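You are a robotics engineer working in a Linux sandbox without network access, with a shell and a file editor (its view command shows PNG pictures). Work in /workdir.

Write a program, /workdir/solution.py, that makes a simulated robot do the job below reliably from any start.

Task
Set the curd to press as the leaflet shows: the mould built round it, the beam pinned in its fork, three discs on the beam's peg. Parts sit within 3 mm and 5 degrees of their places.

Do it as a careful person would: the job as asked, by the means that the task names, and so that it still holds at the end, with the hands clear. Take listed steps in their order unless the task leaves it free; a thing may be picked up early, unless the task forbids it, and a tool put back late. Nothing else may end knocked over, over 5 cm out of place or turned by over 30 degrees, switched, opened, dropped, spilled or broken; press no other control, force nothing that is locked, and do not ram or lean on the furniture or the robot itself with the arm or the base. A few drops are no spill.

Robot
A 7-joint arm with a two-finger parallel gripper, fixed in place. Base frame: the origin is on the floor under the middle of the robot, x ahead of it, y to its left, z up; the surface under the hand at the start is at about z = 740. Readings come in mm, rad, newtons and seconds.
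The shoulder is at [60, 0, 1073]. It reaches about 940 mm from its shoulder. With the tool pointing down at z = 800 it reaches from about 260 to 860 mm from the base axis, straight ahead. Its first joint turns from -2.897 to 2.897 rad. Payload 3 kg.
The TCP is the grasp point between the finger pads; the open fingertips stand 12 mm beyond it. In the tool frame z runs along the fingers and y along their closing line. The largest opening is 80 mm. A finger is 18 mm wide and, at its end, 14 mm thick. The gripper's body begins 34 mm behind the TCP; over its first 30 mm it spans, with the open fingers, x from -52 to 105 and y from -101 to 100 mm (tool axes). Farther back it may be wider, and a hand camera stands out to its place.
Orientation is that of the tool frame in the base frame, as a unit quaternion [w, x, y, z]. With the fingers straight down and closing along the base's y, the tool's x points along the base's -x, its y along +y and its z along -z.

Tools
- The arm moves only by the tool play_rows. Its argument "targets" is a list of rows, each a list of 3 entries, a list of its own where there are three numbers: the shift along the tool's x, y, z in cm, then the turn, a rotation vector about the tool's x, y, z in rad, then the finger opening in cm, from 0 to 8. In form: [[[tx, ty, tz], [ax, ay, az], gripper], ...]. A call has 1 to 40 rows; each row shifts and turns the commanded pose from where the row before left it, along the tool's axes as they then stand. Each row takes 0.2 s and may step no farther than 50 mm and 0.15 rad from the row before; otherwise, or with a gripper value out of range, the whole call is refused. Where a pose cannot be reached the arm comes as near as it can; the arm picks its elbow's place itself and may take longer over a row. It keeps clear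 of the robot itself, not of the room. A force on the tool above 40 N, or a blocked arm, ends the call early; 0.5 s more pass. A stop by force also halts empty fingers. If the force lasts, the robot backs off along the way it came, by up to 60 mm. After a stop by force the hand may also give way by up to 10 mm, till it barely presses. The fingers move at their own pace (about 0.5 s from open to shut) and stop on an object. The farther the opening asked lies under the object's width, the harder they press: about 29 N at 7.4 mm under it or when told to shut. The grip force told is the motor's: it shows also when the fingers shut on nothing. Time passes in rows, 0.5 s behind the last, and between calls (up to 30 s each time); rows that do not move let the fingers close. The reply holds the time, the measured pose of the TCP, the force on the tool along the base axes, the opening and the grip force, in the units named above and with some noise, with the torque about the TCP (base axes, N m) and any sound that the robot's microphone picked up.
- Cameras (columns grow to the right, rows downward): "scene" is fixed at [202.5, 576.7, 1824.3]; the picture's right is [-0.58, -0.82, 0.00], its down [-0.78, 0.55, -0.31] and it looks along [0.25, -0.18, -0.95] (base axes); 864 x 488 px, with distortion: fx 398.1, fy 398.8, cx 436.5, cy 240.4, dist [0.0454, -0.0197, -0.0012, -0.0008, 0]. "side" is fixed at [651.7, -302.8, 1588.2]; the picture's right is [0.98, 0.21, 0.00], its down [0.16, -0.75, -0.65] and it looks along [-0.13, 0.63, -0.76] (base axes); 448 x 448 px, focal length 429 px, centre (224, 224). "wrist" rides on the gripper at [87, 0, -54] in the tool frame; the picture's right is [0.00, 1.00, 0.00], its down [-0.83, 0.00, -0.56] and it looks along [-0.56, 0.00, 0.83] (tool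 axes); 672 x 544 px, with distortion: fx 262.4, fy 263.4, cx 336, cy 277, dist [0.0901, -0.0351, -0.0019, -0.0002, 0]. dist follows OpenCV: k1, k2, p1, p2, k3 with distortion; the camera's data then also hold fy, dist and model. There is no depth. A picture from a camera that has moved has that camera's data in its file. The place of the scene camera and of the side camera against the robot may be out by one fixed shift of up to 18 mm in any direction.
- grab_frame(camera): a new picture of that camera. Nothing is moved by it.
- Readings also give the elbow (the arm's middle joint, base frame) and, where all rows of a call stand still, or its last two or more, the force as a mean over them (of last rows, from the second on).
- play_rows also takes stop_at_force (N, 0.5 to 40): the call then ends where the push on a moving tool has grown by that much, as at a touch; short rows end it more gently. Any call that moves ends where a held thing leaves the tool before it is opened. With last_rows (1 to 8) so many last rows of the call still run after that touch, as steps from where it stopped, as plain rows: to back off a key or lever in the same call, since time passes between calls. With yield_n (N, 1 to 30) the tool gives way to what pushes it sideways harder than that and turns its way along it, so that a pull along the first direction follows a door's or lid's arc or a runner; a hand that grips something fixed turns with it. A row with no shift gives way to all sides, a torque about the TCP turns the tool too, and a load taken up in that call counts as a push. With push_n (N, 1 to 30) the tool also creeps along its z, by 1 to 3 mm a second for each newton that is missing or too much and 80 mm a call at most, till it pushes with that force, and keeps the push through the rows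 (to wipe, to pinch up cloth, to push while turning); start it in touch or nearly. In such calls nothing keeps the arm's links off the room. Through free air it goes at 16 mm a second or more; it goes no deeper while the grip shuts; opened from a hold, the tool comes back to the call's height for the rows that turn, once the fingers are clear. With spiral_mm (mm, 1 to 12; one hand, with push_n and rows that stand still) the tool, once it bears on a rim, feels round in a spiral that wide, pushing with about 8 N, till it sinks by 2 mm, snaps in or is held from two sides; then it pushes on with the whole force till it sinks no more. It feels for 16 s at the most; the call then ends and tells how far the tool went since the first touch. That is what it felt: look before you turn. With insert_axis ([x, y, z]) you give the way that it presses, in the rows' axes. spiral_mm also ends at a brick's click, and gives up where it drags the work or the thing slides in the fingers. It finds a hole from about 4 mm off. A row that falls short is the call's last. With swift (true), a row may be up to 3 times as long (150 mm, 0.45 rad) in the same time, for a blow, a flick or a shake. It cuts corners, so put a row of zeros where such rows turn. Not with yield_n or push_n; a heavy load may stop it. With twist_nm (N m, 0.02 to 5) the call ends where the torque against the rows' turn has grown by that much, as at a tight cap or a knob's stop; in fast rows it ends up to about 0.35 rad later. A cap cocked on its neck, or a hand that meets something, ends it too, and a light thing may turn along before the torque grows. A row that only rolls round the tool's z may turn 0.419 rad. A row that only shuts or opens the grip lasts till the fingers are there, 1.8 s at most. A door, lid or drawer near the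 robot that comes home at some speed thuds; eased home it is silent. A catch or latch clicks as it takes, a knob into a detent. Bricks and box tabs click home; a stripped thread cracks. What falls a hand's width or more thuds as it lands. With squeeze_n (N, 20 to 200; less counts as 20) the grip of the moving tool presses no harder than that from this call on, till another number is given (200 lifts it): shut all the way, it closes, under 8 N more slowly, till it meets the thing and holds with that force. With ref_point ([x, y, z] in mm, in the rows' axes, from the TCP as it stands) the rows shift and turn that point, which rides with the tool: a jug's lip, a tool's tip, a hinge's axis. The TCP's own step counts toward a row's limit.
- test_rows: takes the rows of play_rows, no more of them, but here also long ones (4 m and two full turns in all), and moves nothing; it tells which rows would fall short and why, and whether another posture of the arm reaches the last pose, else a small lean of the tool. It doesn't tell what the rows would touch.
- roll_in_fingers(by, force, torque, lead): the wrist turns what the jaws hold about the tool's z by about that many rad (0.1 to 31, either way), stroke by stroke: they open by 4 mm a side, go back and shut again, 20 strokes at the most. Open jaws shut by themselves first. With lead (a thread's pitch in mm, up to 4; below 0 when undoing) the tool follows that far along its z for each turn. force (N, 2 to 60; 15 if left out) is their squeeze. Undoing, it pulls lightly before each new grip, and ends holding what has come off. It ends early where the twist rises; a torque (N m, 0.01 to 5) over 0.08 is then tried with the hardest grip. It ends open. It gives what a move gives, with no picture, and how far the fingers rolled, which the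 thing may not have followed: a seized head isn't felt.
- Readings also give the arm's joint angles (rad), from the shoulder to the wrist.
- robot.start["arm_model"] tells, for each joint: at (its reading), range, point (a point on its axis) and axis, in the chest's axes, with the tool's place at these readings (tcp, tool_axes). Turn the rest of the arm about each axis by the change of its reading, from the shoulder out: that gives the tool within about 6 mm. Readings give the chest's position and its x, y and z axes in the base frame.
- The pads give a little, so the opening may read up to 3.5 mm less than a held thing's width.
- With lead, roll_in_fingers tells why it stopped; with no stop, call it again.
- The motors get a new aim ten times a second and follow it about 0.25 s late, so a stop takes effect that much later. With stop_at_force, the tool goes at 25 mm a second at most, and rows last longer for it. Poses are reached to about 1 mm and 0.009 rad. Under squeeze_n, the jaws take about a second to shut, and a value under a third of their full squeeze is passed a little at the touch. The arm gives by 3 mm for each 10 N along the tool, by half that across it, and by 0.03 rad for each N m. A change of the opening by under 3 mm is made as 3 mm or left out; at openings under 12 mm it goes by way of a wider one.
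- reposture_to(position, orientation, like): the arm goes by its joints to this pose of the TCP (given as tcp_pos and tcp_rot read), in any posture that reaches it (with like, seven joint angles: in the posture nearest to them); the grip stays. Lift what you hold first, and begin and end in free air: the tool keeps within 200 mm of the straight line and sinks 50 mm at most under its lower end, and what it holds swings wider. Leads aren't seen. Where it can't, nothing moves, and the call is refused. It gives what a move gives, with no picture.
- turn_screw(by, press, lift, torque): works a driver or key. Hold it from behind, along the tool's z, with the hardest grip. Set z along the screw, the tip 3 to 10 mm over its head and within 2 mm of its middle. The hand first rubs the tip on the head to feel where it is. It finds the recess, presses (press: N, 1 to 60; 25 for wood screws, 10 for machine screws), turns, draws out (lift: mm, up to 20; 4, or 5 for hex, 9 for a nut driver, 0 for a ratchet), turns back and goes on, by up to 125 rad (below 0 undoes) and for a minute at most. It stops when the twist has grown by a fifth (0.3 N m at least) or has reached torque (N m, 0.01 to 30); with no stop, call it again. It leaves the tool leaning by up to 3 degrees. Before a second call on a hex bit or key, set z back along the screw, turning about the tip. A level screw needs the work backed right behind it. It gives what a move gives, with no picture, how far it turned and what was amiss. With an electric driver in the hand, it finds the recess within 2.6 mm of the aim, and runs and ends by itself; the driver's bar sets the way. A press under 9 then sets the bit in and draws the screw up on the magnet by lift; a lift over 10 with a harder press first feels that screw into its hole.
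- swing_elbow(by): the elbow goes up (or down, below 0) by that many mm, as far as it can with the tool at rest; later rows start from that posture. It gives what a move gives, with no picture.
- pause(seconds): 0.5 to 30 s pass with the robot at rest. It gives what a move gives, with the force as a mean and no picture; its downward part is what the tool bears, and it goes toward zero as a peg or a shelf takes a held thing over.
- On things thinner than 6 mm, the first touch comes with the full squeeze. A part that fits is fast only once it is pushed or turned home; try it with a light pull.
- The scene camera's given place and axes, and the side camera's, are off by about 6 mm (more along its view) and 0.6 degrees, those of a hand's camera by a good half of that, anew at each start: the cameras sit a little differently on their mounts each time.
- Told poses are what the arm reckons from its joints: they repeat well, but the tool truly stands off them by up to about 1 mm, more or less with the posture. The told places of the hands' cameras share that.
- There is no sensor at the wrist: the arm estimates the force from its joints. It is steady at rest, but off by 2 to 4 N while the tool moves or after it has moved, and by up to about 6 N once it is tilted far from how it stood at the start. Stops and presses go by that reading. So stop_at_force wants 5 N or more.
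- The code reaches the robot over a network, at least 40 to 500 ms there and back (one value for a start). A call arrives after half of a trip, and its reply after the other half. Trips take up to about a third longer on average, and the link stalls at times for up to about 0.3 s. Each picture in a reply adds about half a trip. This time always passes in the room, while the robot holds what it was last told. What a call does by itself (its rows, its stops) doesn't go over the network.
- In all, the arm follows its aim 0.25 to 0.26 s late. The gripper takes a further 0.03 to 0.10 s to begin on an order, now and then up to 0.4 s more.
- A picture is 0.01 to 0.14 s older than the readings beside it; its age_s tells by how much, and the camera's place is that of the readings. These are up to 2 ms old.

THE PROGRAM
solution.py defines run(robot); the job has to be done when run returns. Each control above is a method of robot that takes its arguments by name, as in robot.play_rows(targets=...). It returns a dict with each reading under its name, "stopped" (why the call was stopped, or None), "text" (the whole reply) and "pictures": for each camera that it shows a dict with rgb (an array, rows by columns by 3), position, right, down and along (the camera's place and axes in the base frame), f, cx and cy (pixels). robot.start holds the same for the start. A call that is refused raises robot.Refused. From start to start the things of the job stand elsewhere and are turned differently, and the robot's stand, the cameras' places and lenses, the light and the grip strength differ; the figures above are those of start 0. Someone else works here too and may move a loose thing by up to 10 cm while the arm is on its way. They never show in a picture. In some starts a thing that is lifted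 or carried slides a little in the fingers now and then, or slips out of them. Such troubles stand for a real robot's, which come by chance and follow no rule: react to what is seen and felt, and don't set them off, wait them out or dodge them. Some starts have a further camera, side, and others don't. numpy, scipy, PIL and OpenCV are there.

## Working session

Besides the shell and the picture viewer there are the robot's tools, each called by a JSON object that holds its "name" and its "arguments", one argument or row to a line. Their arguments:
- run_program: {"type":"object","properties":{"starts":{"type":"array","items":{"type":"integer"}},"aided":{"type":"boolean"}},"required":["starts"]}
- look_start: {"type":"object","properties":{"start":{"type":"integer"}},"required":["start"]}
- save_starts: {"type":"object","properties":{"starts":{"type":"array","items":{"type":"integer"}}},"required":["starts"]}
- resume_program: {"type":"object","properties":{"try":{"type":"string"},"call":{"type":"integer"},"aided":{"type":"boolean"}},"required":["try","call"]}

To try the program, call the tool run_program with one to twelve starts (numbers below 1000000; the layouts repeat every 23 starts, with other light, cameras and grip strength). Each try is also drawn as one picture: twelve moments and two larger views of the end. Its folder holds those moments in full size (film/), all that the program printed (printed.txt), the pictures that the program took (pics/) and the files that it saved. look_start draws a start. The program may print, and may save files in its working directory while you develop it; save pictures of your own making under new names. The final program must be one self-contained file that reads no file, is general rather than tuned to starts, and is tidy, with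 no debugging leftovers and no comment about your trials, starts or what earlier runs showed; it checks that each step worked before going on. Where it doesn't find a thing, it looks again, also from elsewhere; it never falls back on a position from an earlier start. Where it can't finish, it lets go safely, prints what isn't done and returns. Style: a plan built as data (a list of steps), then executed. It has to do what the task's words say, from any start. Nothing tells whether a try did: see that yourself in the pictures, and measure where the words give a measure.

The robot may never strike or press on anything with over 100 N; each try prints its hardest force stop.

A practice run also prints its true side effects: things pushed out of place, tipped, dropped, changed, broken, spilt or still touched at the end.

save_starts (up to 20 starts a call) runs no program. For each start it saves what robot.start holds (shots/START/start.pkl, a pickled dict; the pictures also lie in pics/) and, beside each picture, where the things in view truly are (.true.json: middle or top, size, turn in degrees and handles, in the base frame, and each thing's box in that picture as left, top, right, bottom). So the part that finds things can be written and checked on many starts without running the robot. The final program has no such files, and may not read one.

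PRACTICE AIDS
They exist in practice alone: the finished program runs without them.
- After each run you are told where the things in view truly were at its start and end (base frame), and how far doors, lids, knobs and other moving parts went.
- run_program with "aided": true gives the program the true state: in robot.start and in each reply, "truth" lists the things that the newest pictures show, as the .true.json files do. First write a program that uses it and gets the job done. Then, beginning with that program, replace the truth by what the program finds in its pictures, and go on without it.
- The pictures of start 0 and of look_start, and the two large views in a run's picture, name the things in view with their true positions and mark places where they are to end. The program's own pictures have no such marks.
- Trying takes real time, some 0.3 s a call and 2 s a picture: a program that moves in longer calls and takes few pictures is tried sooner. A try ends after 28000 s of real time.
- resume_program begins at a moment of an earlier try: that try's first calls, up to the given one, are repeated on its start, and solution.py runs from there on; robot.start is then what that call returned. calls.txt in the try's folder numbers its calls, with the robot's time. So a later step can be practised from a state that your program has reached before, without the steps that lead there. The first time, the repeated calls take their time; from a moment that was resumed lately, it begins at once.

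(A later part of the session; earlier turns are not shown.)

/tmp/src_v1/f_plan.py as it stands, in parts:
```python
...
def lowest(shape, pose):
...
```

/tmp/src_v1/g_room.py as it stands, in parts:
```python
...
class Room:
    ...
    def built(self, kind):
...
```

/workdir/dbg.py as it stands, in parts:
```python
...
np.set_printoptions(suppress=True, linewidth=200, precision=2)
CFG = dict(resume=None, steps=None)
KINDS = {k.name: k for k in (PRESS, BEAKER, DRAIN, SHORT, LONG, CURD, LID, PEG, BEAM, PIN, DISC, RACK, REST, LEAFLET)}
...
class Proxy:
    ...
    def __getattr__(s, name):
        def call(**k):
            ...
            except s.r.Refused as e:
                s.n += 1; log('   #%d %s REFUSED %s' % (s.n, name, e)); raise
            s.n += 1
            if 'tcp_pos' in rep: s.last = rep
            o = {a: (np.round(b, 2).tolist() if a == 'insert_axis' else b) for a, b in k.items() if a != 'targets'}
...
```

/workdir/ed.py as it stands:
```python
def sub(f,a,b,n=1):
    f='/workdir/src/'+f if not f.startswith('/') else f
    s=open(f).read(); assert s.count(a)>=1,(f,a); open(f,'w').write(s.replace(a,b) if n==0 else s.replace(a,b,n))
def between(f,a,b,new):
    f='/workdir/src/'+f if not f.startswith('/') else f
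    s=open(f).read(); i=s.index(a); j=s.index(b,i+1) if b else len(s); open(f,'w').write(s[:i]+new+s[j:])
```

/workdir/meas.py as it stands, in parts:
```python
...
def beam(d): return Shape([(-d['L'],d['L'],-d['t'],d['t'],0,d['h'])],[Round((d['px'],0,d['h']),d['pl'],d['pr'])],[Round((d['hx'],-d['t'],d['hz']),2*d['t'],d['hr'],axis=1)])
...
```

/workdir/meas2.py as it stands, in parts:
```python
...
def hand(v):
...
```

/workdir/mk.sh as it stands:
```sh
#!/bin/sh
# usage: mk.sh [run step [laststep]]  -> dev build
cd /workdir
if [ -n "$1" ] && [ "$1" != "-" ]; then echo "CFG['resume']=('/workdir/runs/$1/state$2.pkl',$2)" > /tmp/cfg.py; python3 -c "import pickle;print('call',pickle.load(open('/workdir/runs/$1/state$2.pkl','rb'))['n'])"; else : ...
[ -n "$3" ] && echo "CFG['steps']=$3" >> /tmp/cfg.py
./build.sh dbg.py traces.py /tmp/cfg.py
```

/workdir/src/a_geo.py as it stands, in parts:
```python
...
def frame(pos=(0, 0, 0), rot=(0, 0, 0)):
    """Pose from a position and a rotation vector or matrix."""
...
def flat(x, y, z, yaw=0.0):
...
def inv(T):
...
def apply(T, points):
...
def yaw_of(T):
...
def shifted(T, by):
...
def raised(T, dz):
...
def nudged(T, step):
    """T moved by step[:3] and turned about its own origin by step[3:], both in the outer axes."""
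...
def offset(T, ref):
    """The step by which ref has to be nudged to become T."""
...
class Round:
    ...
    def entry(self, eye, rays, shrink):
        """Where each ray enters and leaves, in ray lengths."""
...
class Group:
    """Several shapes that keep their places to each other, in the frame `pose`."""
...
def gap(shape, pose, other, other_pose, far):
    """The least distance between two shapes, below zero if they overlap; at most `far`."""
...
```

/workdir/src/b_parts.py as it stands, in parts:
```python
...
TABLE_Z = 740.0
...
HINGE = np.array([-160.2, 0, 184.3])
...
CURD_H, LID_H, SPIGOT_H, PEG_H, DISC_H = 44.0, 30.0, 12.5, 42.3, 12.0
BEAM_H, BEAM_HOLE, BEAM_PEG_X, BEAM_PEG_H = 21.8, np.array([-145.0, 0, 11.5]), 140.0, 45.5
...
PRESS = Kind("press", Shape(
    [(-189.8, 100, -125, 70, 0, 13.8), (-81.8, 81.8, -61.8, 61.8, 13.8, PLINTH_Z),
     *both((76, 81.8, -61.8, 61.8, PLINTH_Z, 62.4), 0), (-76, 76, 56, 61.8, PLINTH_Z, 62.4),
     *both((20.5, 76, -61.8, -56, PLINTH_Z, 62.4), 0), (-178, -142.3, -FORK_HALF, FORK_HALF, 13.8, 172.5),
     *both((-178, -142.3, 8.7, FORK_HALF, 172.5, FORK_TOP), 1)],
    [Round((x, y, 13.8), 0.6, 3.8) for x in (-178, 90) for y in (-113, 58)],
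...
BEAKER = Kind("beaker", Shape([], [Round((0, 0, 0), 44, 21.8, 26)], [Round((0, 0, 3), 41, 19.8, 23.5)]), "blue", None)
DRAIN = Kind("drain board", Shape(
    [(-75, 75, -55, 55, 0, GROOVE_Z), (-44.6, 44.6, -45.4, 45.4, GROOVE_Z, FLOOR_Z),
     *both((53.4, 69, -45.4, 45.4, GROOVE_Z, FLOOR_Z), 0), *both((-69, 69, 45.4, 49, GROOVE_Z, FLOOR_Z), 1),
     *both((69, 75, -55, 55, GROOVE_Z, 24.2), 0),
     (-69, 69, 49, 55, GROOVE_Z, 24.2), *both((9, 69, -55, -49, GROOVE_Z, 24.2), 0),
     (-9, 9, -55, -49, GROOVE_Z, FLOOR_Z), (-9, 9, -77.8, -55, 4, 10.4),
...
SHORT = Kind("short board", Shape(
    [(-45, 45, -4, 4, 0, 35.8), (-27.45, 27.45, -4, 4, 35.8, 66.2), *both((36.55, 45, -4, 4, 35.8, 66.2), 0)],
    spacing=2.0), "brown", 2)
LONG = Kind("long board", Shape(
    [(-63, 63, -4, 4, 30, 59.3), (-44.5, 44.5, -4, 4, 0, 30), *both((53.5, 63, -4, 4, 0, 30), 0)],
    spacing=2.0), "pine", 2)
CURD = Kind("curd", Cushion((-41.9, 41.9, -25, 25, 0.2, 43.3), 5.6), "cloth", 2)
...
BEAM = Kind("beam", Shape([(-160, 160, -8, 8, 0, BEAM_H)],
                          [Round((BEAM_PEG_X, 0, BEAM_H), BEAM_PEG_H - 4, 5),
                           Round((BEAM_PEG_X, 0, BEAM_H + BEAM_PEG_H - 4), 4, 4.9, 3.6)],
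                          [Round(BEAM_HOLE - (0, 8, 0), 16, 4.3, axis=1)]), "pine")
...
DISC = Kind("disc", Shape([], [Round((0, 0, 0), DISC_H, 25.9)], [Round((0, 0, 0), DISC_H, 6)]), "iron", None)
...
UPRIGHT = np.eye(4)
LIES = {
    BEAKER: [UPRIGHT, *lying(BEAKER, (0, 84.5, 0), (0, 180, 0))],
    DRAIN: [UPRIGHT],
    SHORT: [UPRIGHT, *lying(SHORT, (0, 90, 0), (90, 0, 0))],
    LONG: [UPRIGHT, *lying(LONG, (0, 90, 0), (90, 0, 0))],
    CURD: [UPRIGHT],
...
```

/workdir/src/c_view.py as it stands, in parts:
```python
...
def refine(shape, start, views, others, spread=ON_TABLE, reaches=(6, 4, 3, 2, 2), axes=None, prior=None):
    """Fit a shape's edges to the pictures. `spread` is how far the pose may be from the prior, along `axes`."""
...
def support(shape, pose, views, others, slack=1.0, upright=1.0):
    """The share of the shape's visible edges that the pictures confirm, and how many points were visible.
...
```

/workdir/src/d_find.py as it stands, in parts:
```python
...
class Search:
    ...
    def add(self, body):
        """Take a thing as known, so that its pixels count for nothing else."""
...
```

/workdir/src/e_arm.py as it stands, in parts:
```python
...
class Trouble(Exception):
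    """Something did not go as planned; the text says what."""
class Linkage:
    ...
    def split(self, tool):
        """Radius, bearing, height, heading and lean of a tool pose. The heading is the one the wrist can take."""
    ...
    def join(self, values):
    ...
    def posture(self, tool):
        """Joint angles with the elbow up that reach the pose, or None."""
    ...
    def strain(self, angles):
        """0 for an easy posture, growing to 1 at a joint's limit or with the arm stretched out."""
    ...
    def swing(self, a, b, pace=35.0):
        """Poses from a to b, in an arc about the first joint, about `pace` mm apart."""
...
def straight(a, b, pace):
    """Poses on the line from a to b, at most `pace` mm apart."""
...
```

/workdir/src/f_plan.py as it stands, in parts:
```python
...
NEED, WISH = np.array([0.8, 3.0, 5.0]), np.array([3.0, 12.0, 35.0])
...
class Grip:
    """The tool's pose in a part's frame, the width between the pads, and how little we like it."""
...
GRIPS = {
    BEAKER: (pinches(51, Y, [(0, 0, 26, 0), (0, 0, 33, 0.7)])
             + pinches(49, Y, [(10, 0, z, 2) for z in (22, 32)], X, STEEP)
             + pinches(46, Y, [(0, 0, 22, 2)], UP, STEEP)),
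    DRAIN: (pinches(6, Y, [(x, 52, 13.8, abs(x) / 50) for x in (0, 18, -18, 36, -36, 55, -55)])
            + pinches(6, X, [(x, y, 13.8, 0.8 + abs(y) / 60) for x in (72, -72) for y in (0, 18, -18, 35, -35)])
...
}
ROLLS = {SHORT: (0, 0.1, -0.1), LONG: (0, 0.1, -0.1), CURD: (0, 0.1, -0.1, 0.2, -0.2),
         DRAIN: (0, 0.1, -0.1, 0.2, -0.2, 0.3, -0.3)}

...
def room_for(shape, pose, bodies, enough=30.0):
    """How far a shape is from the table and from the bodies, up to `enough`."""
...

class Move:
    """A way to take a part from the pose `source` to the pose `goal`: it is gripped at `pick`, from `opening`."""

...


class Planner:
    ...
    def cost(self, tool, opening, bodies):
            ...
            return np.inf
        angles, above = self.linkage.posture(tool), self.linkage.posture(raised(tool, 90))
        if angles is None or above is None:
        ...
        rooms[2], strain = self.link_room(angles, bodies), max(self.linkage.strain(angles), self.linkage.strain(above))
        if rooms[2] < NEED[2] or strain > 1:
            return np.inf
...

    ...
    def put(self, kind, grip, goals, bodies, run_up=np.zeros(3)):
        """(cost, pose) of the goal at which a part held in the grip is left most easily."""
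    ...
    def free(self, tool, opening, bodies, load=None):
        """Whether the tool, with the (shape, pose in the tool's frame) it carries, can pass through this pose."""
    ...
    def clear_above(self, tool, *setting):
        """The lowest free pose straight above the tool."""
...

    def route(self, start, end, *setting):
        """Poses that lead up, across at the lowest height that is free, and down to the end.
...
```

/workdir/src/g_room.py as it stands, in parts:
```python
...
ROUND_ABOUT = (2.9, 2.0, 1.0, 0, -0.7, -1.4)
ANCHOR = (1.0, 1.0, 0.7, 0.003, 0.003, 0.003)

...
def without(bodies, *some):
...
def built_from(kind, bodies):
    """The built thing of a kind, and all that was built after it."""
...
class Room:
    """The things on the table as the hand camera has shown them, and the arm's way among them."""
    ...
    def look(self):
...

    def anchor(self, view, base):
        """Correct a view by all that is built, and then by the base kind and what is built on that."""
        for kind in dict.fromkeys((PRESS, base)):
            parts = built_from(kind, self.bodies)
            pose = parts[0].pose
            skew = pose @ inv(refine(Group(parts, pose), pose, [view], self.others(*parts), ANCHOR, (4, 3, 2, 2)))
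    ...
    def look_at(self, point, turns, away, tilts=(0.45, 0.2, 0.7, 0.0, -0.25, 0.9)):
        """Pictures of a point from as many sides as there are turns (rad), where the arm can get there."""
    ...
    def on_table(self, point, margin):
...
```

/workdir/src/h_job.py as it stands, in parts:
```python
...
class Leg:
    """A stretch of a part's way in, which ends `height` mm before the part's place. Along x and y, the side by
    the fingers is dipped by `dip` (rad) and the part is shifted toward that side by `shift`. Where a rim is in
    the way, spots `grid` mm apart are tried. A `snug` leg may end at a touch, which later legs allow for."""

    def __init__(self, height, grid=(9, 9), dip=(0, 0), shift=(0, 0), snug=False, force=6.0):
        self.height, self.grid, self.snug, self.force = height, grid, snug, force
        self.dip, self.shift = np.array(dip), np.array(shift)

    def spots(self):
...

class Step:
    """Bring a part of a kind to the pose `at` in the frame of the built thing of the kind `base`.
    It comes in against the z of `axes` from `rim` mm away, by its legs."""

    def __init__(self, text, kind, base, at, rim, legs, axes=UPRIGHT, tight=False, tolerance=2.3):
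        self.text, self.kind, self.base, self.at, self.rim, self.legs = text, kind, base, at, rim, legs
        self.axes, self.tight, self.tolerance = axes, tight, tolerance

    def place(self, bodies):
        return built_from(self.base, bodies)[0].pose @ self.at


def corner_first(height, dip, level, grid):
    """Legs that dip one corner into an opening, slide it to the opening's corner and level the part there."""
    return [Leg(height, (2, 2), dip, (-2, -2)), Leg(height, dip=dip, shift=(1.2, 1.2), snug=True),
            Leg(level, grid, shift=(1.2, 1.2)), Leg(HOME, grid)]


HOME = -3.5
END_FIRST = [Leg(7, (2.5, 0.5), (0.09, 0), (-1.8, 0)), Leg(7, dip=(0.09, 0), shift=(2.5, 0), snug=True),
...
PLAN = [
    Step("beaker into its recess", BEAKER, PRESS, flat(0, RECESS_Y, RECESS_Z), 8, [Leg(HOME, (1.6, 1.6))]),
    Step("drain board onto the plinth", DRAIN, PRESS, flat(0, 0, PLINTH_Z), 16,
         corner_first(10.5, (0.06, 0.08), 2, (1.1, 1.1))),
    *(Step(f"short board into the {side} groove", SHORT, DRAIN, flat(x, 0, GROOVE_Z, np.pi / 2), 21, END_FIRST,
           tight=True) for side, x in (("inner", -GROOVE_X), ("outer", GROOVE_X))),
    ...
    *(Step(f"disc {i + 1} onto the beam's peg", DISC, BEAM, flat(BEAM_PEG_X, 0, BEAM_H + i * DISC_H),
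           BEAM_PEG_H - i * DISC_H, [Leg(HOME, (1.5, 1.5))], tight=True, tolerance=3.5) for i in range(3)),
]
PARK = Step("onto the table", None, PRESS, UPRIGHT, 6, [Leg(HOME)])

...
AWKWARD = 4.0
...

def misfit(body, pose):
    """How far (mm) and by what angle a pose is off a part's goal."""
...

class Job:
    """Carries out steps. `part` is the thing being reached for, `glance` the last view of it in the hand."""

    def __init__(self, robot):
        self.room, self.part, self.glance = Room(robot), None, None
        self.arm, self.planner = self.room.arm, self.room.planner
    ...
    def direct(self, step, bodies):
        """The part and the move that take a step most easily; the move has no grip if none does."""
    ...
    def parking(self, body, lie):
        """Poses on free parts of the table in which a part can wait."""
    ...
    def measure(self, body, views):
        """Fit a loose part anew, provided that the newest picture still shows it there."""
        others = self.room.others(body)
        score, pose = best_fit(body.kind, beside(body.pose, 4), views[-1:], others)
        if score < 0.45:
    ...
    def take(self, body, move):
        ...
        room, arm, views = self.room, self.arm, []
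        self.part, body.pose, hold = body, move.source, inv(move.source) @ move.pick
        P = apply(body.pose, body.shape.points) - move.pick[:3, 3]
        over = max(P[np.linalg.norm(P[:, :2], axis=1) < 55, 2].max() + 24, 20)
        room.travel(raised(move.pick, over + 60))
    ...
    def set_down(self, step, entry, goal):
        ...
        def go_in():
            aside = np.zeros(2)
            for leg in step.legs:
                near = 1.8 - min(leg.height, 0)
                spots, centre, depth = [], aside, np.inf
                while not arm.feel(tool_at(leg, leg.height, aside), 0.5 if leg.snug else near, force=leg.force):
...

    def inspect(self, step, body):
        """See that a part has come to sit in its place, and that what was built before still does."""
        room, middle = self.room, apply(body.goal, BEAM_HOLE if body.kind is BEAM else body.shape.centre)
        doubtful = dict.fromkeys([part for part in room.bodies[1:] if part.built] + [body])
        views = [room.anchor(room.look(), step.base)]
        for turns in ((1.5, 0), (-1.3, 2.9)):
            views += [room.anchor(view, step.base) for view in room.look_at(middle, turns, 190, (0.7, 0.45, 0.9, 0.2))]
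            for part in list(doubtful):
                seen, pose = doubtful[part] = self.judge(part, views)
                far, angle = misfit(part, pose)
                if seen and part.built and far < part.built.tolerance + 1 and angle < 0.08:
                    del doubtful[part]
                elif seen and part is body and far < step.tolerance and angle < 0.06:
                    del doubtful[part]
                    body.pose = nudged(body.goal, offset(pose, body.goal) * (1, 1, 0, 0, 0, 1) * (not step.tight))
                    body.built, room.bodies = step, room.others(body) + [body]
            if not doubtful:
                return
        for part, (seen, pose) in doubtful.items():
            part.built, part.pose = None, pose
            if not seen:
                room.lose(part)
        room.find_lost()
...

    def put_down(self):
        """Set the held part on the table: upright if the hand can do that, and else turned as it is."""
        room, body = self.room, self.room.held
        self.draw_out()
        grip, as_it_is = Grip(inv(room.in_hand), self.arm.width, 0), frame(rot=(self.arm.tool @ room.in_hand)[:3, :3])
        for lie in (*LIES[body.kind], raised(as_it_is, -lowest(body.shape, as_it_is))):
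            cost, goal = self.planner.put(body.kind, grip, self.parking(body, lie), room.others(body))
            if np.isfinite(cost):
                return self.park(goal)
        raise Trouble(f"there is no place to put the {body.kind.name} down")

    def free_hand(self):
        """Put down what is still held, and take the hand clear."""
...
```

View /workdir/v/a.png

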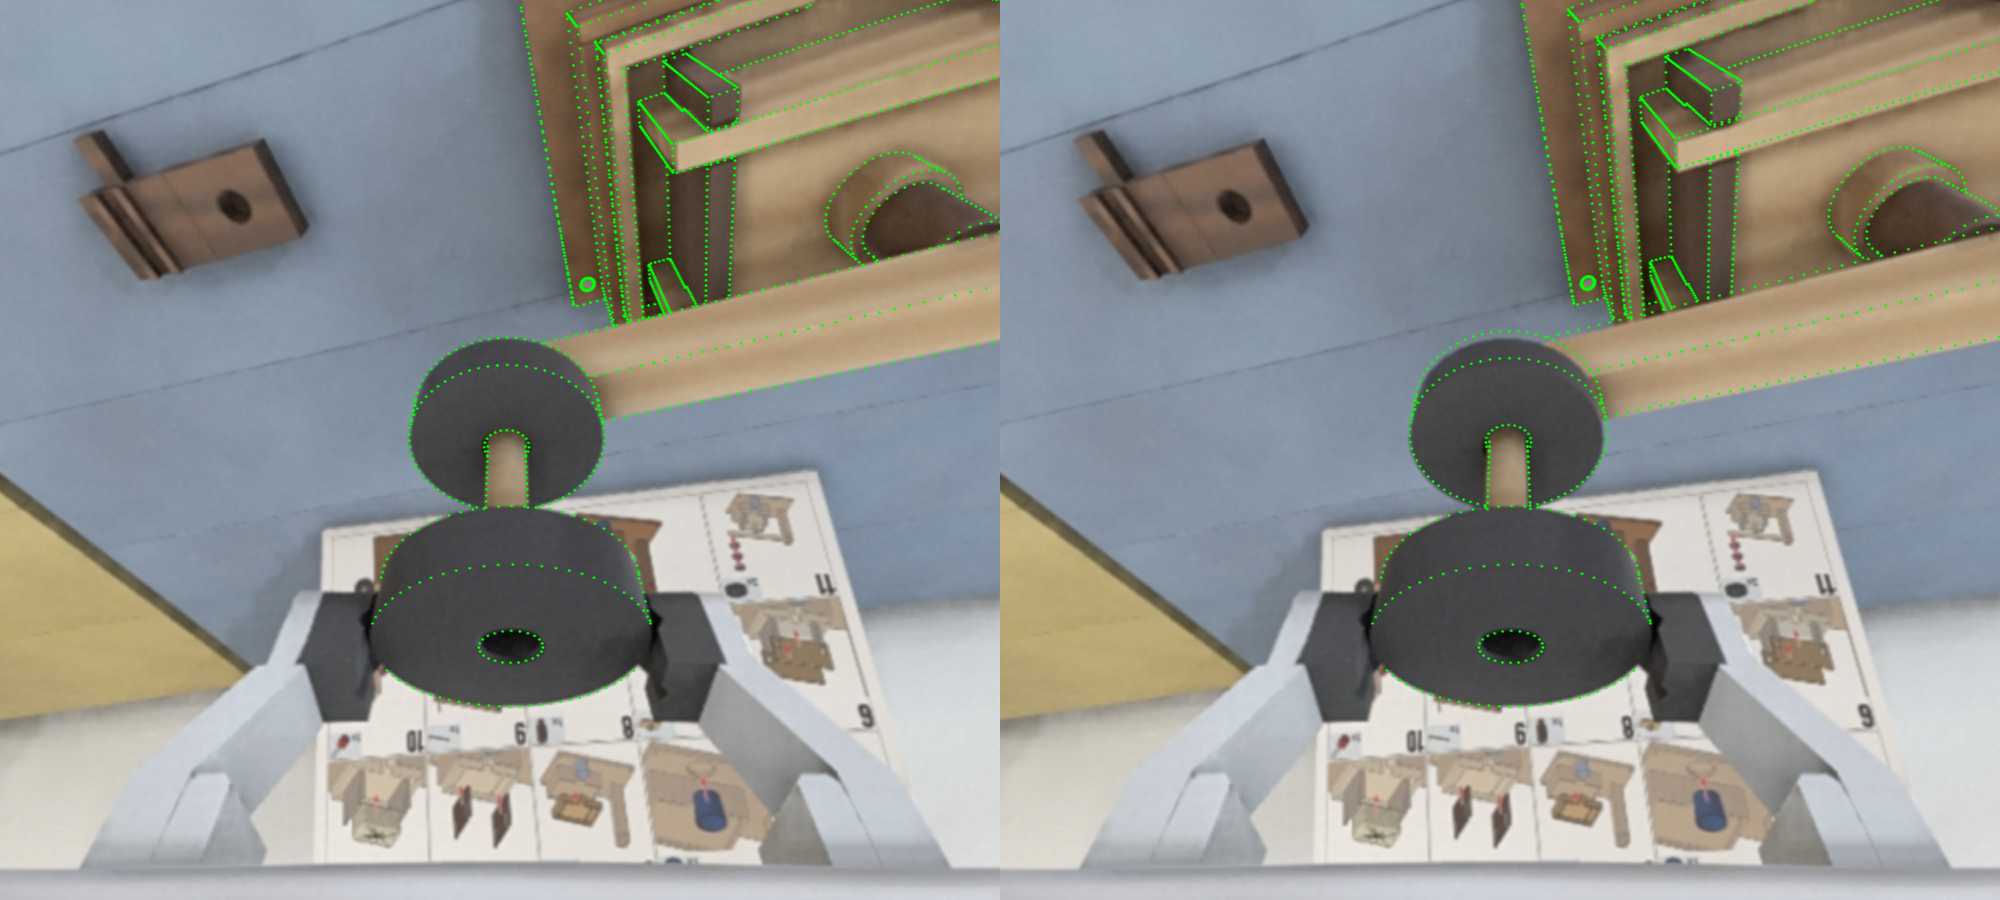

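```bash
cd /workdir && ./py - <<'EOF'
from ed import *
# curd: no rolled grips
sub('f_plan.py','''ROLLS = {SHORT: (0, 0.1, -0.1), LONG: (0, 0.1, -0.1), CURD: (0, 0.1, -0.1, 0.2, -0.2),
         DRAIN: (0, 0.1, -0.1, 0.2, -0.2, 0.3, -0.3)}''','''ROLLS = {SHORT: (0, 0.1, -0.1), LONG: (0, 0.1, -0.1), DRAIN: (0, 0.1, -0.1, 0.2, -0.2, 0.3, -0.3)}''')
between('f_plan.py','    def route(self, start, end, *setting):',None,'''    def highest(self, tool, z, *setting):
        """The highest free pose straight above the tool, up to the height z."""
        poses = (raised(tool, height) for height in np.arange(z - tool[2, 3], 0, -10))
        return next((T for T in poses if self.free(T, *setting)), tool)

    def route(self, start, end, *setting):
        """Poses that lead up, across at the lowest height that is free, and down to the end.
        Where that is out of reach, the arm draws in and holds the tool upright on its way."""
        first, last = self.clear_above(start, *setting), self.clear_above(end, *setting)
        sides = [self.linkage.split(T) for T in (start, end)]
        for radius in (None, 560, 440):
            for z in np.arange(max(first[2, 3], last[2, 3]), TABLE_Z + 500, 20.0):
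                drawn_in = [self.linkage.join(np.r_[radius, side[1], z, side[3], 0, 0, 0]) for side in sides if radius]
                stops = [self.highest(first, z, *setting), *drawn_in, self.highest(last, z, *setting)]
                across = [T for a, b in zip(stops, stops[1:]) for T in self.linkage.swing(a, b)]
                if all(self.free(T, *setting) for T in across[:-1:3] + across[1:-1:3] + across[2:-1:3]):
                    up, down = straight(start, stops[0], 25), straight(stops[-1], end, 25)
                    return up + up[-1:] + across + across[-1:] + down
        raise Trouble("there is no free way for the arm")


''')
sub('f_plan.py','''class Move:''','''def lies_over(body, shape, pose):
    """Whether a body keeps a shape from coming to a pose, or leaving it, straight up."""
    return (lowest(*body) > lowest(shape, pose) - 4
            and any(gap(shape, raised(pose, height), *body, 0) < -1.5 for height in range(0, 150, 10)))


class Move:''')
# lever
sub('g_room.py','''    def anchor(self, view, base):
        """Correct a view by all that is built, and then by the base kind and what is built on that."""
        for kind in dict.fromkeys((PRESS, base)):
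            parts = built_from(kind, self.bodies)
''','''    def lever(self):
        """The beam and its discs, as far as they are built: they swing together in the play of the hinge."""
        return [body for body in self.bodies if body.built and body.kind in (BEAM, DISC)]

    def follow_lever(self, views):
        """Note how the beam has sunk under its load, or swung aside."""
        lever, hinge = self.lever(), self.bodies[0].pose @ frame(HINGE)
        if lever:
            swung = refine(Group(lever, hinge), hinge, views, self.others(*lever), SWING, axes=hinge)
            for body in lever:
                body.pose = swung @ inv(hinge) @ body.pose

    def anchor(self, view, base):
        """Correct a view by all that stands fast, and then by the base kind and what is built on that."""
        for kind in dict.fromkeys((PRESS, base)):
            parts = without(built_from(kind, self.bodies), *self.lever() * (kind is not BEAM))
''')
sub('g_room.py','ANCHOR = (1.0, 1.0, 0.7, 0.003, 0.003, 0.003)','ANCHOR, SWING = (1.0, 1.0, 0.7, 0.003, 0.003, 0.003), (0.4, 0.3, 0.3, 0.003, 0.01, 0.01)')
sub('h_job.py','''    the way, spots `grid` mm apart are tried. A `snug` leg may end at a touch, which later legs allow for."""

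    def __init__(self, height, grid=(9, 9), dip=(0, 0), shift=(0, 0), snug=False, force=6.0):
        self.height, self.grid, self.snug, self.force = height, grid, snug, force
''','''    the way, spots `grid` mm apart are tried. A `snug` leg may end at a touch, which later legs allow for.
    A `truing` leg draws the thing under the part back to where that belongs."""

    def __init__(self, height, grid=(9, 9), dip=(0, 0), shift=(0, 0), snug=False, truing=False, force=6.0):
        self.height, self.grid, self.snug, self.truing, self.force = height, grid, snug, truing, force
''')
sub('h_job.py','''    It comes in against the z of `axes` from `rim` mm away, by its legs."""''','''    It comes in against the z of `axes` from `rim` mm away, by its legs. A `tight` part has no play there."""''')
sub('h_job.py','''        return built_from(self.base, bodies)[0].pose @ self.at
''','''        return built_from(self.base, bodies)[0].pose @ self.at

    def drift(self, bodies):
        """How far the place is from where it would be if its base stood true, in the place's axes."""
        return (inv(built_from(self.base, bodies)[0].goal @ self.at) @ self.place(bodies))[:3, 3]
''')
sub('h_job.py','''           BEAM_PEG_H - i * DISC_H, [Leg(HOME, (1.5, 1.5))], tight=True, tolerance=3.5) for i in range(3)),''','''           BEAM_PEG_H - i * DISC_H, [Leg(9, (1.5, 1.5)), Leg(HOME, (1.5, 1.5), truing=True)],
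           tight=True, tolerance=(2.3, 2.3, 4.0)) for i in range(3)),''')
sub('h_job.py','''PARK = Step("onto the table", None, PRESS, UPRIGHT, 6, [Leg(HOME)])''','''PARK = Step("onto the table", None, PRESS, UPRIGHT, 6, [Leg(HOME, snug=True)] * 2)''')
between('h_job.py','def misfit(body, pose):','class Job:','''def sits(body, pose, tolerance, turn):
    """Whether a pose is within a tolerance (mm) and a turn (rad) of a part's goal."""
    spot = BEAM_HOLE if body.kind is BEAM else body.shape.centre
    miss = (apply(pose, spot) - apply(body.goal, spot)) / tolerance
    return np.linalg.norm(miss) < 1 and np.linalg.norm(offset(pose, body.goal)[3:]) < turn


''')
sub('h_job.py','''        """Fit a loose part anew, provided that the newest picture still shows it there."""
        others = self.room.others(body)
''','''        """Fit a loose part anew, provided that the newest picture still shows it there or cannot show it."""
        others = self.room.others(body)
        if support(body.shape, body.pose, views[-1:], others)[1] < 20:
            return
''')
sub('h_job.py','''            for leg in step.legs:
                near = 1.8 - min(leg.height, 0)
''','''            for leg in step.legs:
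                near, aside = 1.8 - min(leg.height, 0), aside - leg.truing * step.drift(room.bodies)[:2]
''')
between('h_job.py','    def inspect(self, step, body):','        for part, (seen, pose) in doubtful.items():','''    def inspect(self, step, body):
        """See that a part has come to sit in its place, and that what was built before still does."""
        room, middle = self.room, apply(body.goal, BEAM_HOLE if body.kind is BEAM else body.shape.centre)
        doubtful = dict.fromkeys([part for part in room.bodies[1:] if part.built] + [body])
        base = PRESS if step.base is BEAM else step.base
        views = [room.anchor(room.look(), base)]
        for turns in ((1.5, 0), (-1.3, 2.9)):
            views += [room.anchor(view, base) for view in room.look_at(middle, turns, 190, (0.7, 0.45, 0.9, 0.2))]
            room.follow_lever(views)
            if step.base is BEAM:
                body.goal = step.place(room.bodies) @ flat(0, 0, 0, yaw_of(inv(step.place(room.bodies)) @ body.goal))
            for part in list(doubtful):
                seen, pose = doubtful[part] = self.judge(part, views)
                if seen and part.built and sits(part, pose, np.add(part.built.tolerance, 1), 0.08):
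                    del doubtful[part]
                elif seen and part is body and sits(part, pose, step.tolerance, 0.06):
                    del doubtful[part]
                    body.pose = nudged(body.goal, offset(pose, body.goal) * (1, 1, 0, 0, 0, 1) * (not step.tight))
                    body.built, room.bodies = step, room.others(body) + [body]
            if not doubtful:
                return
''')
EOF
grep -n "goal" src/h_job.py | sed -n 1,60p | cut -c1-140 >/dev/null; sed -n '/def attempt/,/def advance/p' src/h_job.py
```

```text
    def attempt(self, step):
        """Take a step, or do what has to come before it."""
        room, goal = self.room, step.place(self.room.bodies)
        later = [body for body in room.bodies if body.built in PLAN[PLAN.index(step):]]
        if any(gap(step.kind.shape, raised(goal, height), *body, 0) < -1.5 for body in later for height in range(0, 150, 10)):
            self.put_aside(later[-1])
            return
        body, move = self.direct(step, room.bodies)
        awkward = not move.grip or move.cost > AWKWARD + 2 and not body.parked
        if awkward and self.put_aside(body, move.cost - 2):
            return
        self.take(body, move)
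        self.set_down(step, goal @ step.axes, move.goal)
        self.let_go()
        body.goal = move.goal
        self.inspect(step, body)

    def advance(self, steps):
```

```bash
cd /workdir && ./py - <<'EOF'
from ed import *
sub('h_job.py','''            if step.base is BEAM:
                body.goal = step.place(room.bodies) @ flat(0, 0, 0, yaw_of(inv(step.place(room.bodies)) @ body.goal))
''','')
sub('h_job.py','np.add(part.built.tolerance, 1)','part.built.tolerance + 1')
sub('h_job.py','offset(pose, body.goal) * (1, 1, 0, 0, 0, 1) * (not step.tight))','offset(pose, body.goal) * step.play)')
sub('h_job.py','''    miss = (apply(pose, spot) - apply(body.goal, spot)) / tolerance
    return np.linalg.norm(miss) < 1 and np.linalg.norm(offset(pose, body.goal)[3:]) < turn
''','''    miss = (apply(pose, spot) - apply(body.goal, spot)) * (1, 1, 0.7)
    return np.linalg.norm(miss) < tolerance and np.linalg.norm(offset(pose, body.goal)[3:]) < turn
''')
between('h_job.py','class Step:','def corner_first','''class Step:
    """Bring a part of a kind to the pose `at` in the frame of the built thing of the kind `base`.
    It comes in against the z of `axes` from `rim` mm away, by its legs. `play` marks the shifts and turns
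    by which it can sit off its place, and `tolerance` is how far it may (mm)."""

    def __init__(self, text, kind, base, at, rim, legs, axes=UPRIGHT, play=(1, 1, 0, 0, 0, 1), tolerance=2.3):
        self.text, self.kind, self.base, self.at, self.rim, self.legs = text, kind, base, at, rim, legs
        self.axes, self.play, self.tolerance = axes, play, tolerance

    def place(self, bodies):
        return built_from(self.base, bodies)[0].pose @ self.at

    def drift(self, bodies):
        """How far a place on the beam has swung aside with the beam."""
        base = built_from(self.base, bodies)[0]
        return ((base.pose - base.goal) @ self.at)[:3, 3] * (1, 1, 0) * (self.base is BEAM)


''')
sub('h_job.py','tight=True, tolerance=(2.3, 2.3, 4.0))','play=(1, 1, 1, 0, 0, 0), tolerance=2.5)')
sub('h_job.py','tight=True','play=0',0)
sub('h_job.py','''                near, aside = 1.8 - min(leg.height, 0), aside - leg.truing * step.drift(room.bodies)[:2]
''','''                near = 1.8 - min(leg.height, 0)
                aside = aside - leg.truing * step.drift(room.bodies) @ entry[:3, :2]
''')
between('h_job.py','    def attempt(self, step):','    def advance','''    def attempt(self, step):
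        """Take a step, or do what has to come before it."""
        room, goal = self.room, step.place(self.room.bodies)
        body, move = self.direct(step, room.bodies)
        loose = [other for other in room.others(body) if other.kind in GRIPS and other.built not in PLAN[:PLAN.index(step)]]
        over = [other for other in loose if lies_over(other, body.shape, goal) or lies_over(other, *body)]
        if over:
            later = [other for other in loose if other.built]
            self.put_aside(later[-1] if later else max(over, key=lambda other: other.middle[2]))
            return
        awkward = not move.grip or move.cost > AWKWARD + 2 and not body.parked
        if awkward and self.put_aside(body, move.cost - 2):
            return
        self.take(body, move)
        self.set_down(step, goal @ step.axes, move.goal)
        self.let_go()
        body.goal = shifted(move.goal, -step.drift(room.bodies))
        self.inspect(step, body)

''')
sub('h_job.py','''        self.part, body.pose, hold = body, move.source, inv(move.source) @ move.pick
''','''        self.part, body.pose, hold = body, move.source, inv(move.source) @ move.pick
        self.origin = move.source
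''')
sub('h_job.py','''    """Carries out steps. `part` is the thing being reached for, `glance` the last view of it in the hand."""''','''    """Carries out steps. `part` is the thing being reached for, `origin` where it was taken from,
    and `glance` the last view of it in the hand."""''')
sub('h_job.py','self.room, self.part, self.glance = Room(robot), None, None','self.room, self.part, self.origin, self.glance = Room(robot), None, None, None')
between('h_job.py','    def put_down(self):','    def free_hand','''    def put_down(self):
        """Set the held part on the table: upright if the hand can do that, else turned as it is, else back."""
        room, body = self.room, self.room.held
        self.draw_out()
        grip, as_it_is = Grip(inv(room.in_hand), self.arm.width, 0), frame(rot=(self.arm.tool @ room.in_hand)[:3, :3])
        for lie in (*LIES[body.kind], raised(as_it_is, -lowest(body.shape, as_it_is))):
            cost, goal = self.planner.put(body.kind, grip, self.parking(body, lie), room.others(body))
            if np.isfinite(cost):
                return self.park(goal)
        self.park(self.origin)

''')
sub('dbg.py','''            s.n += 1
            if 'tcp_pos' in rep: s.last''','''            s.n += 1
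            if s.n > CFG['max']: raise KeyError('too many calls')
            if 'tcp_pos' in rep: s.last''')
sub('dbg.py','steps=None)','steps=None, max=1000)') if 0 else None
EOF
sed -i 's/CFG = dict(resume=None, steps=None)/CFG = dict(resume=None, steps=None, max=1000)/' dbg.py; grep -c "too many" dbg.py; cat t_plan.py
```

```text
0
from dev import *
class FakeRobot:
    def __init__(s,i): s.start=pickle.load(open(f'/workdir/shots/{i}/start.pkl','rb'))
def job_for(s):
    J=Job(FakeRobot(s)); R=J.room; R.bodies,M=world(s); R.bodies[0].built=True
    for b in R.bodies:
        if b.kind is not LEAFLET: b.pose=flat(*b.pose[:2,3],{SHORT:746,LONG:746,PIN:762}.get(b.kind,740),yaw_of(b.pose))
        if b.kind in(SHORT,LONG,PIN): b.holder=[h for h in R.bodies if h.kind is (REST if b.kind is PIN else RACK)][0]
        if b.kind is PEG and s==16: b.pose=flat(574,333,740,rad(-138))@shifted(LIES[PEG][1],(-21,0,0))
    V=run_views(('011' if s<12 else '013')+f'_start{s}',M); R.rim=R.search(V).table_rim()
    return J
def desc(m): return 'inf' if m.grip is None else '%.1f(l%d r%d %s)'%(m.cost,round(deg(np.arcsin(m.pick[2,0]))),round(deg(np.linalg.norm(offset(m.pick,m.source@m.grip.pose)[3:]))),m.grip.pose[:3,3].round().astype(int))
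if __name__=='__main__':
  for s in map(int,sys.argv[1:]):
    J=job_for(s); R=J.room; out=[]; t0=time.time()
    for b,c in J.in_the_way():
        m=J.detour(b); out.append('%s %.1f -> %s to %s'%(b.kind.name,c,desc(m),m.grip and apply(inv(R.bodies[0].pose),m.goal[:3,3])[:2].round()))
    print(s,'%.0fs'%(time.time()-t0),cv2.minAreaRect(R.rim)[1],' | '.join(out),flush=True)Traceback (most recent call last):
  File "<stdin>", line 76, in <module>
  File "/workdir/ed.py", line 3, in sub
    s=open(f).read(); assert s.count(a)>=1,(f,a); open(f,'w').write(s.replace(a,b) if n==0 else s.replace(a,b,n))
      ~~~~^^^
FileNotFoundError: [Errno 2] No such file or directory: '/workdir/src/dbg.py'
```

```bash
cd /workdir && ./py - <<'EOF'
from ed import *
sub('/workdir/dbg.py','''            s.n += 1
            if 'tcp_pos' in rep: s.last''','''            s.n += 1
            if s.n > CFG['max']: raise KeyError('too many calls')
            if 'tcp_pos' in rep: s.last''')
EOF
cat > t_seq.py <<'EOF'
from t_plan import *
import random
def sim(s,jitter=0):
    J=job_for(s); R=J.room; P=J.planner; out=[]; t0=time.time(); rng=np.random.default_rng(s+jitter)
    here=[R.arm.tool]
    def way(a,b,*setting):
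        try: P.route(a,b,*setting)
        except Trouble: out.append('NOROUTE')
    def do(body,m,goal):
        way(here[0],raised(m.pick,90),80,R.bodies,None)
        setting=(0,R.others(body),(body.shape,inv(m.grip.pose)))
        a=P.clear_above(raised(m.pick,20),*setting); b=P.clear_above(raised(goal@m.grip.pose,40),*setting)
        way(a,b,*setting); body.pose=body.goal=goal; body.holder=None; here[0]=P.clear_above(raised(goal@m.grip.pose,30),80,R.bodies)
    def aside(body,limit):
        m=J.detour(body,limit)
        if m.grip: out.append('%s>%s'%(body.kind.name,desc(m))); do(body,m,m.goal); body.parked=True; return True
        if np.isinf(limit):
            tool,shift=P.drag(body,R.others(body),lambda T:R.on_table(T[:3,3],40))
            if tool is None: raise Trouble('no way '+body.kind.name)
            out.append('DRAG %s %.0f'%(body.kind.name,np.linalg.norm(shift))); way(here[0],raised(tool,70),80,R.bodies,None); body.pose=shifted(body.pose,shift); return True
    J.put_aside=lambda b,limit=np.inf: aside(b,limit)
    try:
        for _ in range(4):
            if J.make_way(): break
        out.append('|')
        for step in PLAN:
            for k in range(5):
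                body,m=J.direct(step,R.bodies)
                if (not m.grip or m.cost>AWKWARD+2 and not body.parked) and aside(body,m.cost-2): continue
                if m.cost>4: out.append('%s %s'%(body.kind.name,desc(m)))
                do(body,m,m.goal); body.built=step; R.bodies=R.others(body)+[body]; break
            else: raise Trouble('loop')
    except Trouble as t: out.append('FAIL '+str(t))
    print(s,'%.0fs'%(time.time()-t0),'; '.join(out),flush=True)
if __name__=='__main__':
    for s in map(int,sys.argv[1:]): sim(s)
EOF
(timeout 560 ./py t_seq.py $(seq 0 2 22) > /tmp/s0.txt 2>&1 &) ; timeout 560 ./py t_seq.py $(seq 1 2 22) > /tmp/s1.txt 2>&1; sleep 10; sort -n /tmp/s0.txt /tmp/s1.txt | cut -c1-230
```

```text
0 72s |; drain board 4.1(l8 r0 [-26 -52  27])
1 96s disc>0.9(l8 r0 [ 0  0 15]); |
2 94s curd>4.1(l16 r0 [20  0 43]); |; drain board 4.9(l25 r0 [-18  52  29])
3 97s curd>0.9(l0 r0 [ 0  0 41]); disc>0.9(l0 r0 [ 0  0 14]); |
4 56s |
5 113s DRAG disc 90; disc>2.7(l0 r0 [ 0  0 17]); |; drain board 4.0(l25 r6 [ 26 -52  29]); curd 4.9(l25 r0 [20  0 44])
6 64s |; drain board 5.9(l8 r11 [ 55 -52  27])
7 57s curd>0.9(l0 r0 [ 0  0 41]); disc>1.3(l0 r0 [ 0  0 17]); |; drain board 4.6(l16 r6 [-36  52  28])
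8 99s curd>1.9(l-16 r0 [10  0 43]); |
9 63s |
10 103s DRAG curd 60; pressing board>2.3(l25 r0 [ 0  0 30]); |; drain board 4.2(l25 r6 [36 52 29]); curd 6.8(l16 r0 [-10   0  43])
11 77s disc>0.9(l0 r0 [ 0  0 14]); |; drain board 7.2(l24 r11 [-26 -52  29])
```

```bash
cd /workdir; pgrep -af t_seq; (timeout 570 ./py t_seq.py 12 14 16 18 20 22 > /tmp/s0.txt 2>&1 &) ; timeout 570 ./py t_seq.py 13 15 17 19 21 > /tmp/s1.txt 2>&1; while pgrep -f t_seq.py >/dev/null; do sleep 3; done; sort -n /tmp/s0.txt /tmp/s1.txt | cut -c1-230
```

```text
12 68s |; drain board 5.0(l25 r0 [-18  52  29])
13 67s |
14 65s |
15 105s disc>0.9(l8 r0 [ 0  0 15]); |
16 81s |; DRAG pressing peg 60
17 99s disc>1.5(l0 r0 [ 0  0 17]); |; drain board 5.1(l16 r6 [ 72 -18  28])
18 68s |
19 55s |
20 68s |; drain board 4.9(l25 r0 [-18  52  29])
21 63s |; drain board 9.2(l-8 r6 [ 55 -52  27]); NOROUTE
22 89s disc>5.6(l35 r0 [ 0  0 20]); |
```

```bash
cd /workdir && cat > /tmp/a.py <<'EOF'
from t_plan import *
J=job_for(21); R=J.room; P=J.planner; L=P.linkage
b=[b for b in R.bodies if b.kind is BEAKER][0]; b.pose=PLAN[0].place(R.bodies); b.built=PLAN[0]
body,m=J.direct(PLAN[1],R.bodies); print(desc(m),L.split(m.pick).round(2),L.split(m.goal@m.grip.pose).round(2))
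O=R.others(body); ih=inv(m.grip.pose); setting=(0,O,(body.shape,ih))
for h in range(0,260,20):
    T=raised(m.pick,h); a=L.posture(T); print(h,P.free(T,*setting),a is not None and round(L.strain(a),2),round(lowest(body.shape,T@ih)-740),round(room_for(body.shape,T@ih,O)),end=' | ')
print()
for h in range(0,260,20):
    T=raised(m.goal@m.grip.pose,h); a=L.posture(T); print(h,P.free(T,*setting),a is not None and round(L.strain(a),2),end=' | ')
print()
t=time.time(); tool,shift=P.drag(body,O,lambda T:R.on_table(T[:3,3],40)); print(time.time()-t,shift)
body.pose=shifted(body.pose,shift); print(desc(J.direct(PLAN[1],R.bodies)[1]))
EOF
./py /tmp/a.py
```

```text
9.2(l-8 r6 [ 55 -52  27]) [772.3    1.33 767.17   5.08   0.1   -0.14   0.  ] [595.88   0.97 823.01  -0.79  -0.    -0.14  -0.  ]
0 False 0.96 0 0 | 20 False 0.96 20 12 | 40 False 0.97 40 30 | 60 False 0.98 60 30 | 80 False 0.99 80 30 | 100 False 1.0 100 30 | 120 False False 120 30 | 140 False False 140 30 | 160 False False 160 30 | 180 False False 180 30 | 200 False False 200 30 | 220 False False 220 30 | 240 False False 240 30 | 
0 False 0.73 | 20 False 0.7 | 40 True 0.67 | 60 True 0.65 | 80 True 0.63 | 100 True 0.6 | 120 True 0.58 | 140 True 0.56 | 160 True 0.54 | 180 True 0.52 | 200 True 0.5 | 220 True 0.48 | 240 True 0.47 | 
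3.7311887741088867 [-59.99998979   0.03499839   0.        ]
4.3(l25 r0 [ 72 -35  29])
```

```bash
cd /workdir && ./py - <<'EOF'
from ed import *
sub('f_plan.py','self.linkage.posture(raised(tool, 90))','self.linkage.posture(raised(tool, 110))')
sub('f_plan.py','if rooms[2] < NEED[2] or strain > 1:','if rooms[2] < NEED[2] or strain > 0.94:')
EOF
./mk.sh && (nohup ./py t_seq.py 21 11 10 6 22 5 2 17 7 8 0 1 3 4 9 12 13 14 15 16 18 19 20 > /tmp/s0.txt 2>&1 &) ; sleep 2; echo ok
```

```text
2120 solution.py
ok
```

{"name": "run_program", "arguments": {
  "starts": [16,9],
  "aided": true
}}

```text
start 16: the program ran to its end; ended at 1022 s after 518 calls; force stops 0; side effects: none; picture: runs/022_start16/film.png
truly, at the start (base frame, mm): whey beaker middle [547.0, 223.0, 762.0], turned 50.0 degrees; drain board middle [399.0, 743.0, 752.0], turned -89.0 degrees; short mould board middle [243.0, 591.0, 779.0], turned 44.0 degrees; short mould board middle [216.0, 618.0, 779.0], turned 44.0 degrees; curd bundle middle [641.0, 510.0, 762.0], turned -95.0 degrees; long mould board middle [190.0, 646.0, 776.0], turned 44.0 degrees; long mould board middle [163.0, 673.0, 776.0], turned 44.0 degrees; pressing board middle [809.0, 318.0, 755.0], turned -56.0 degrees; pressing peg middle [574.0, 333.0, 751.0], turned -138.0 degrees; press beam middle [352.0, 371.0, 774.0], turned -42.0 degrees; hinge pin middle [749.0, 182.0, 762.0], turned -55.0 degrees; iron disc middle [687.0, 318.0, 746.0], turned -21.0 degrees; iron disc middle [708.0, 66.0, 746.0], turned -136.0 degrees; iron disc middle [601.0, 83.0, 746.0], turned -66.0 degrees; board rack middle [203.0, 632.0, 750.0], turned 44.0 degrees
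truly, at the end (base frame, mm): whey beaker middle [432.0, 398.0, 768.0], turned 65.0 degrees; drain board middle [490.0, 456.0, 808.0], turned -45.0 degrees; short mould board middle [464.0, 499.0, 835.0], turned 45.0 degrees; short mould board middle [533.0, 430.0, 835.0], turned 45.0 degrees; curd bundle middle [497.0, 464.0, 831.0], turned -45.0 degrees; long mould board middle [521.0, 487.0, 839.0], turned 135.0 degrees; long mould board middle [475.0, 442.0, 839.0], turned 135.0 degrees; pressing board middle [497.0, 464.0, 868.0], turned -45.0 degrees; pressing peg middle [496.0, 464.0, 891.0], turned 41.0 degrees; press beam middle [488.0, 474.0, 947.0], turned -45.0 degrees; hinge pin middle [380.0, 571.0, 925.0], turned -45.0 degrees; iron disc middle [587.0, 375.0, 963.0], turned 9.0 degrees; iron disc middle [586.0, 375.0, 939.0], turned 135.0 degrees; iron disc middle [587.0, 375.0, 951.0], turned -50.0 degrees; pin rest middle [730.0, 205.0, 752.0], turned -55.0 degrees; leaflet middle [831.0, 601.0, 873.0], turned -51.0 degrees
DONE ['5:slid 3/0', '11:slid 2/5', '11:slid 3/5']

start 9: the program ran to its end; ended at 2268 s after 1001 calls; force stops 0; side effects: none; picture: runs/022_start9/film.png
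truly, at the start (base frame, mm): whey beaker middle [656.0, 344.0, 762.0], turned 115.0 degrees; drain board middle [481.0, 630.0, 752.0], turned 59.0 degrees; short mould board middle [280.0, 381.0, 779.0], turned 54.0 degrees; short mould board middle [250.0, 404.0, 779.0], turned 54.0 degrees; curd bundle middle [840.0, 165.0, 762.0], turned -21.0 degrees; long mould board middle [219.0, 426.0, 776.0], turned 54.0 degrees; long mould board middle [188.0, 449.0, 776.0], turned 54.0 degrees; pressing board middle [783.0, 64.0, 755.0], turned -55.0 degrees; pressing peg middle [739.0, 264.0, 761.0], turned -39.0 degrees; press beam middle [386.0, 185.0, 774.0], turned -44.0 degrees; hinge pin middle [738.0, -22.0, 762.0], turned -45.0 degrees; iron disc middle [725.0, 144.0, 746.0], turned 135.0 degrees; iron disc middle [597.0, 72.0, 746.0], turned -135.0 degrees; iron disc middle [658.0, -93.0, 746.0], turned -97.0 degrees; board rack middle [234.0, 415.0, 750.0], turned 54.0 degrees
truly, at the end (base frame, mm): whey beaker middle [469.0, 221.0, 768.0], turned 114.0 degrees; drain board middle [527.0, 278.0, 808.0], turned -45.0 degrees; short mould board middle [570.0, 252.0, 835.0], turned 45.0 degrees; short mould board middle [501.0, 321.0, 835.0], turned 45.0 degrees; curd bundle middle [536.0, 287.0, 831.0], turned -45.0 degrees; long mould board middle [558.0, 309.0, 839.0], turned -45.0 degrees; long mould board middle [512.0, 264.0, 839.0], turned -45.0 degrees; pressing board middle [536.0, 287.0, 868.0], turned -45.0 degrees; pressing peg middle [536.0, 288.0, 891.0], turned -26.0 degrees; press beam middle [525.0, 298.0, 947.0], turned -45.0 degrees; hinge pin middle [415.0, 394.0, 925.0], turned 135.0 degrees; iron disc middle [624.0, 199.0, 939.0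], turned 76.0 degrees; iron disc middle [624.0, 199.0, 951.0], turned -149.0 degrees; iron disc middle [658.0, -93.0, 746.0], turned -97.0 degrees; pin rest middle [716.0, -2.0, 752.0], turned -45.0 degrees; leaflet middle [814.0, 417.0, 873.0], turned -43.0 degrees
FAILED step 12 ['2:slid 3/2', '3:slid 5/3', '3:unbuilt short board', '4:slid 20/30', '4:the curd has slid too far in the fingers', '4:slid 17/25'] ne 2015, in call
    if s.n > CFG['max']: raise KeyError('too many calls')
                         ^^^^^^^^^^^^^^^^^^^^^^^^^^^^^^^^
KeyError: 'too many calls'
```

```bash
cd /workdir; cut -c1-200 /tmp/s0.txt; for r in runs/022_*; do tail -1 $r/log.txt | cut -c1-600; done
```

```text
21 90s DRAG drain board 60; |; drain board 4.3(l25 r0 [ 72 -35  29])
11 93s disc>0.9(l0 r0 [ 0  0 14]); |; drain board 7.2(l24 r11 [-26 -52  29])
10 109s DRAG curd 60; pressing board>2.3(l25 r0 [ 0  0 30]); |; drain board 4.2(l25 r6 [36 52 29]); curd 6.8(l16 r0 [-10   0  43])
6 62s |; drain board 7.0(l-24 r11 [-26 -52  29])
22 97s disc>5.6(l35 r0 [ 0  0 20]); |
5 121s DRAG curd 60; pressing board>2.4(l35 r0 [ 0  0 30]); DRAG disc 90; disc>2.7(l0 r0 [ 0  0 17]); |; drain board 4.0(l25 r6 [ 26 -52  29])
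2 99s curd>4.1(l16 r0 [20  0 43]); |; drain board 4.9(l25 r0 [-18  52  29])
17 100s disc>1.5(l0 r0 [ 0  0 17]); |; drain board 5.1(l16 r6 [ 72 -18  28])
7 86s curd>0.9(l0 r0 [ 0  0 41]); disc>1.3(l0 r0 [ 0  0 17]); |; drain board 4.6(l16 r6 [-36  52  28])
8 98s curd>1.9(l-16 r0 [10  0 43]); |
0 71s |; drain board 4.1(l8 r0 [-26 -52  27])
1 96s disc>0.9(l8 r0 [ 0  0 15]); |
3 97s curd>0.9(l0 r0 [ 0  0 41]); disc>0.9(l0 r0 [ 0  0 14]); |
4 53s |
9 62s |
12 64s |; drain board 5.0(l25 r0 [-18  52  29])
13 62s |
14 61s |
15 98s disc>0.9(l8 r0 [ 0  0 15]); |
16 80s |; DRAG pressing peg 60
18 68s |
19 52s |
20 66s |; drain board 4.9(l25 r0 [-18  52  29])
DONE None ['5:slid 3/0', '11:slid 2/5', '11:slid 3/5']
FAILED 12 ['2:slid 3/2', '3:slid 5/3', '3:unbuilt short board', '4:slid 20/30', '4:the curd has slid too far in the fingers', '4:slid 17/25', '4:unbuilt curd', '6:slid 21/19', '6:the long board has slid too far in the f', '6:slid 7/3', '6:slid 8/4', '7:the pressing board does not go in', '8:slid 3/2', '9:the fingers met something beside the bea', '11:unbuilt disc', '11:unbuilt disc']
```

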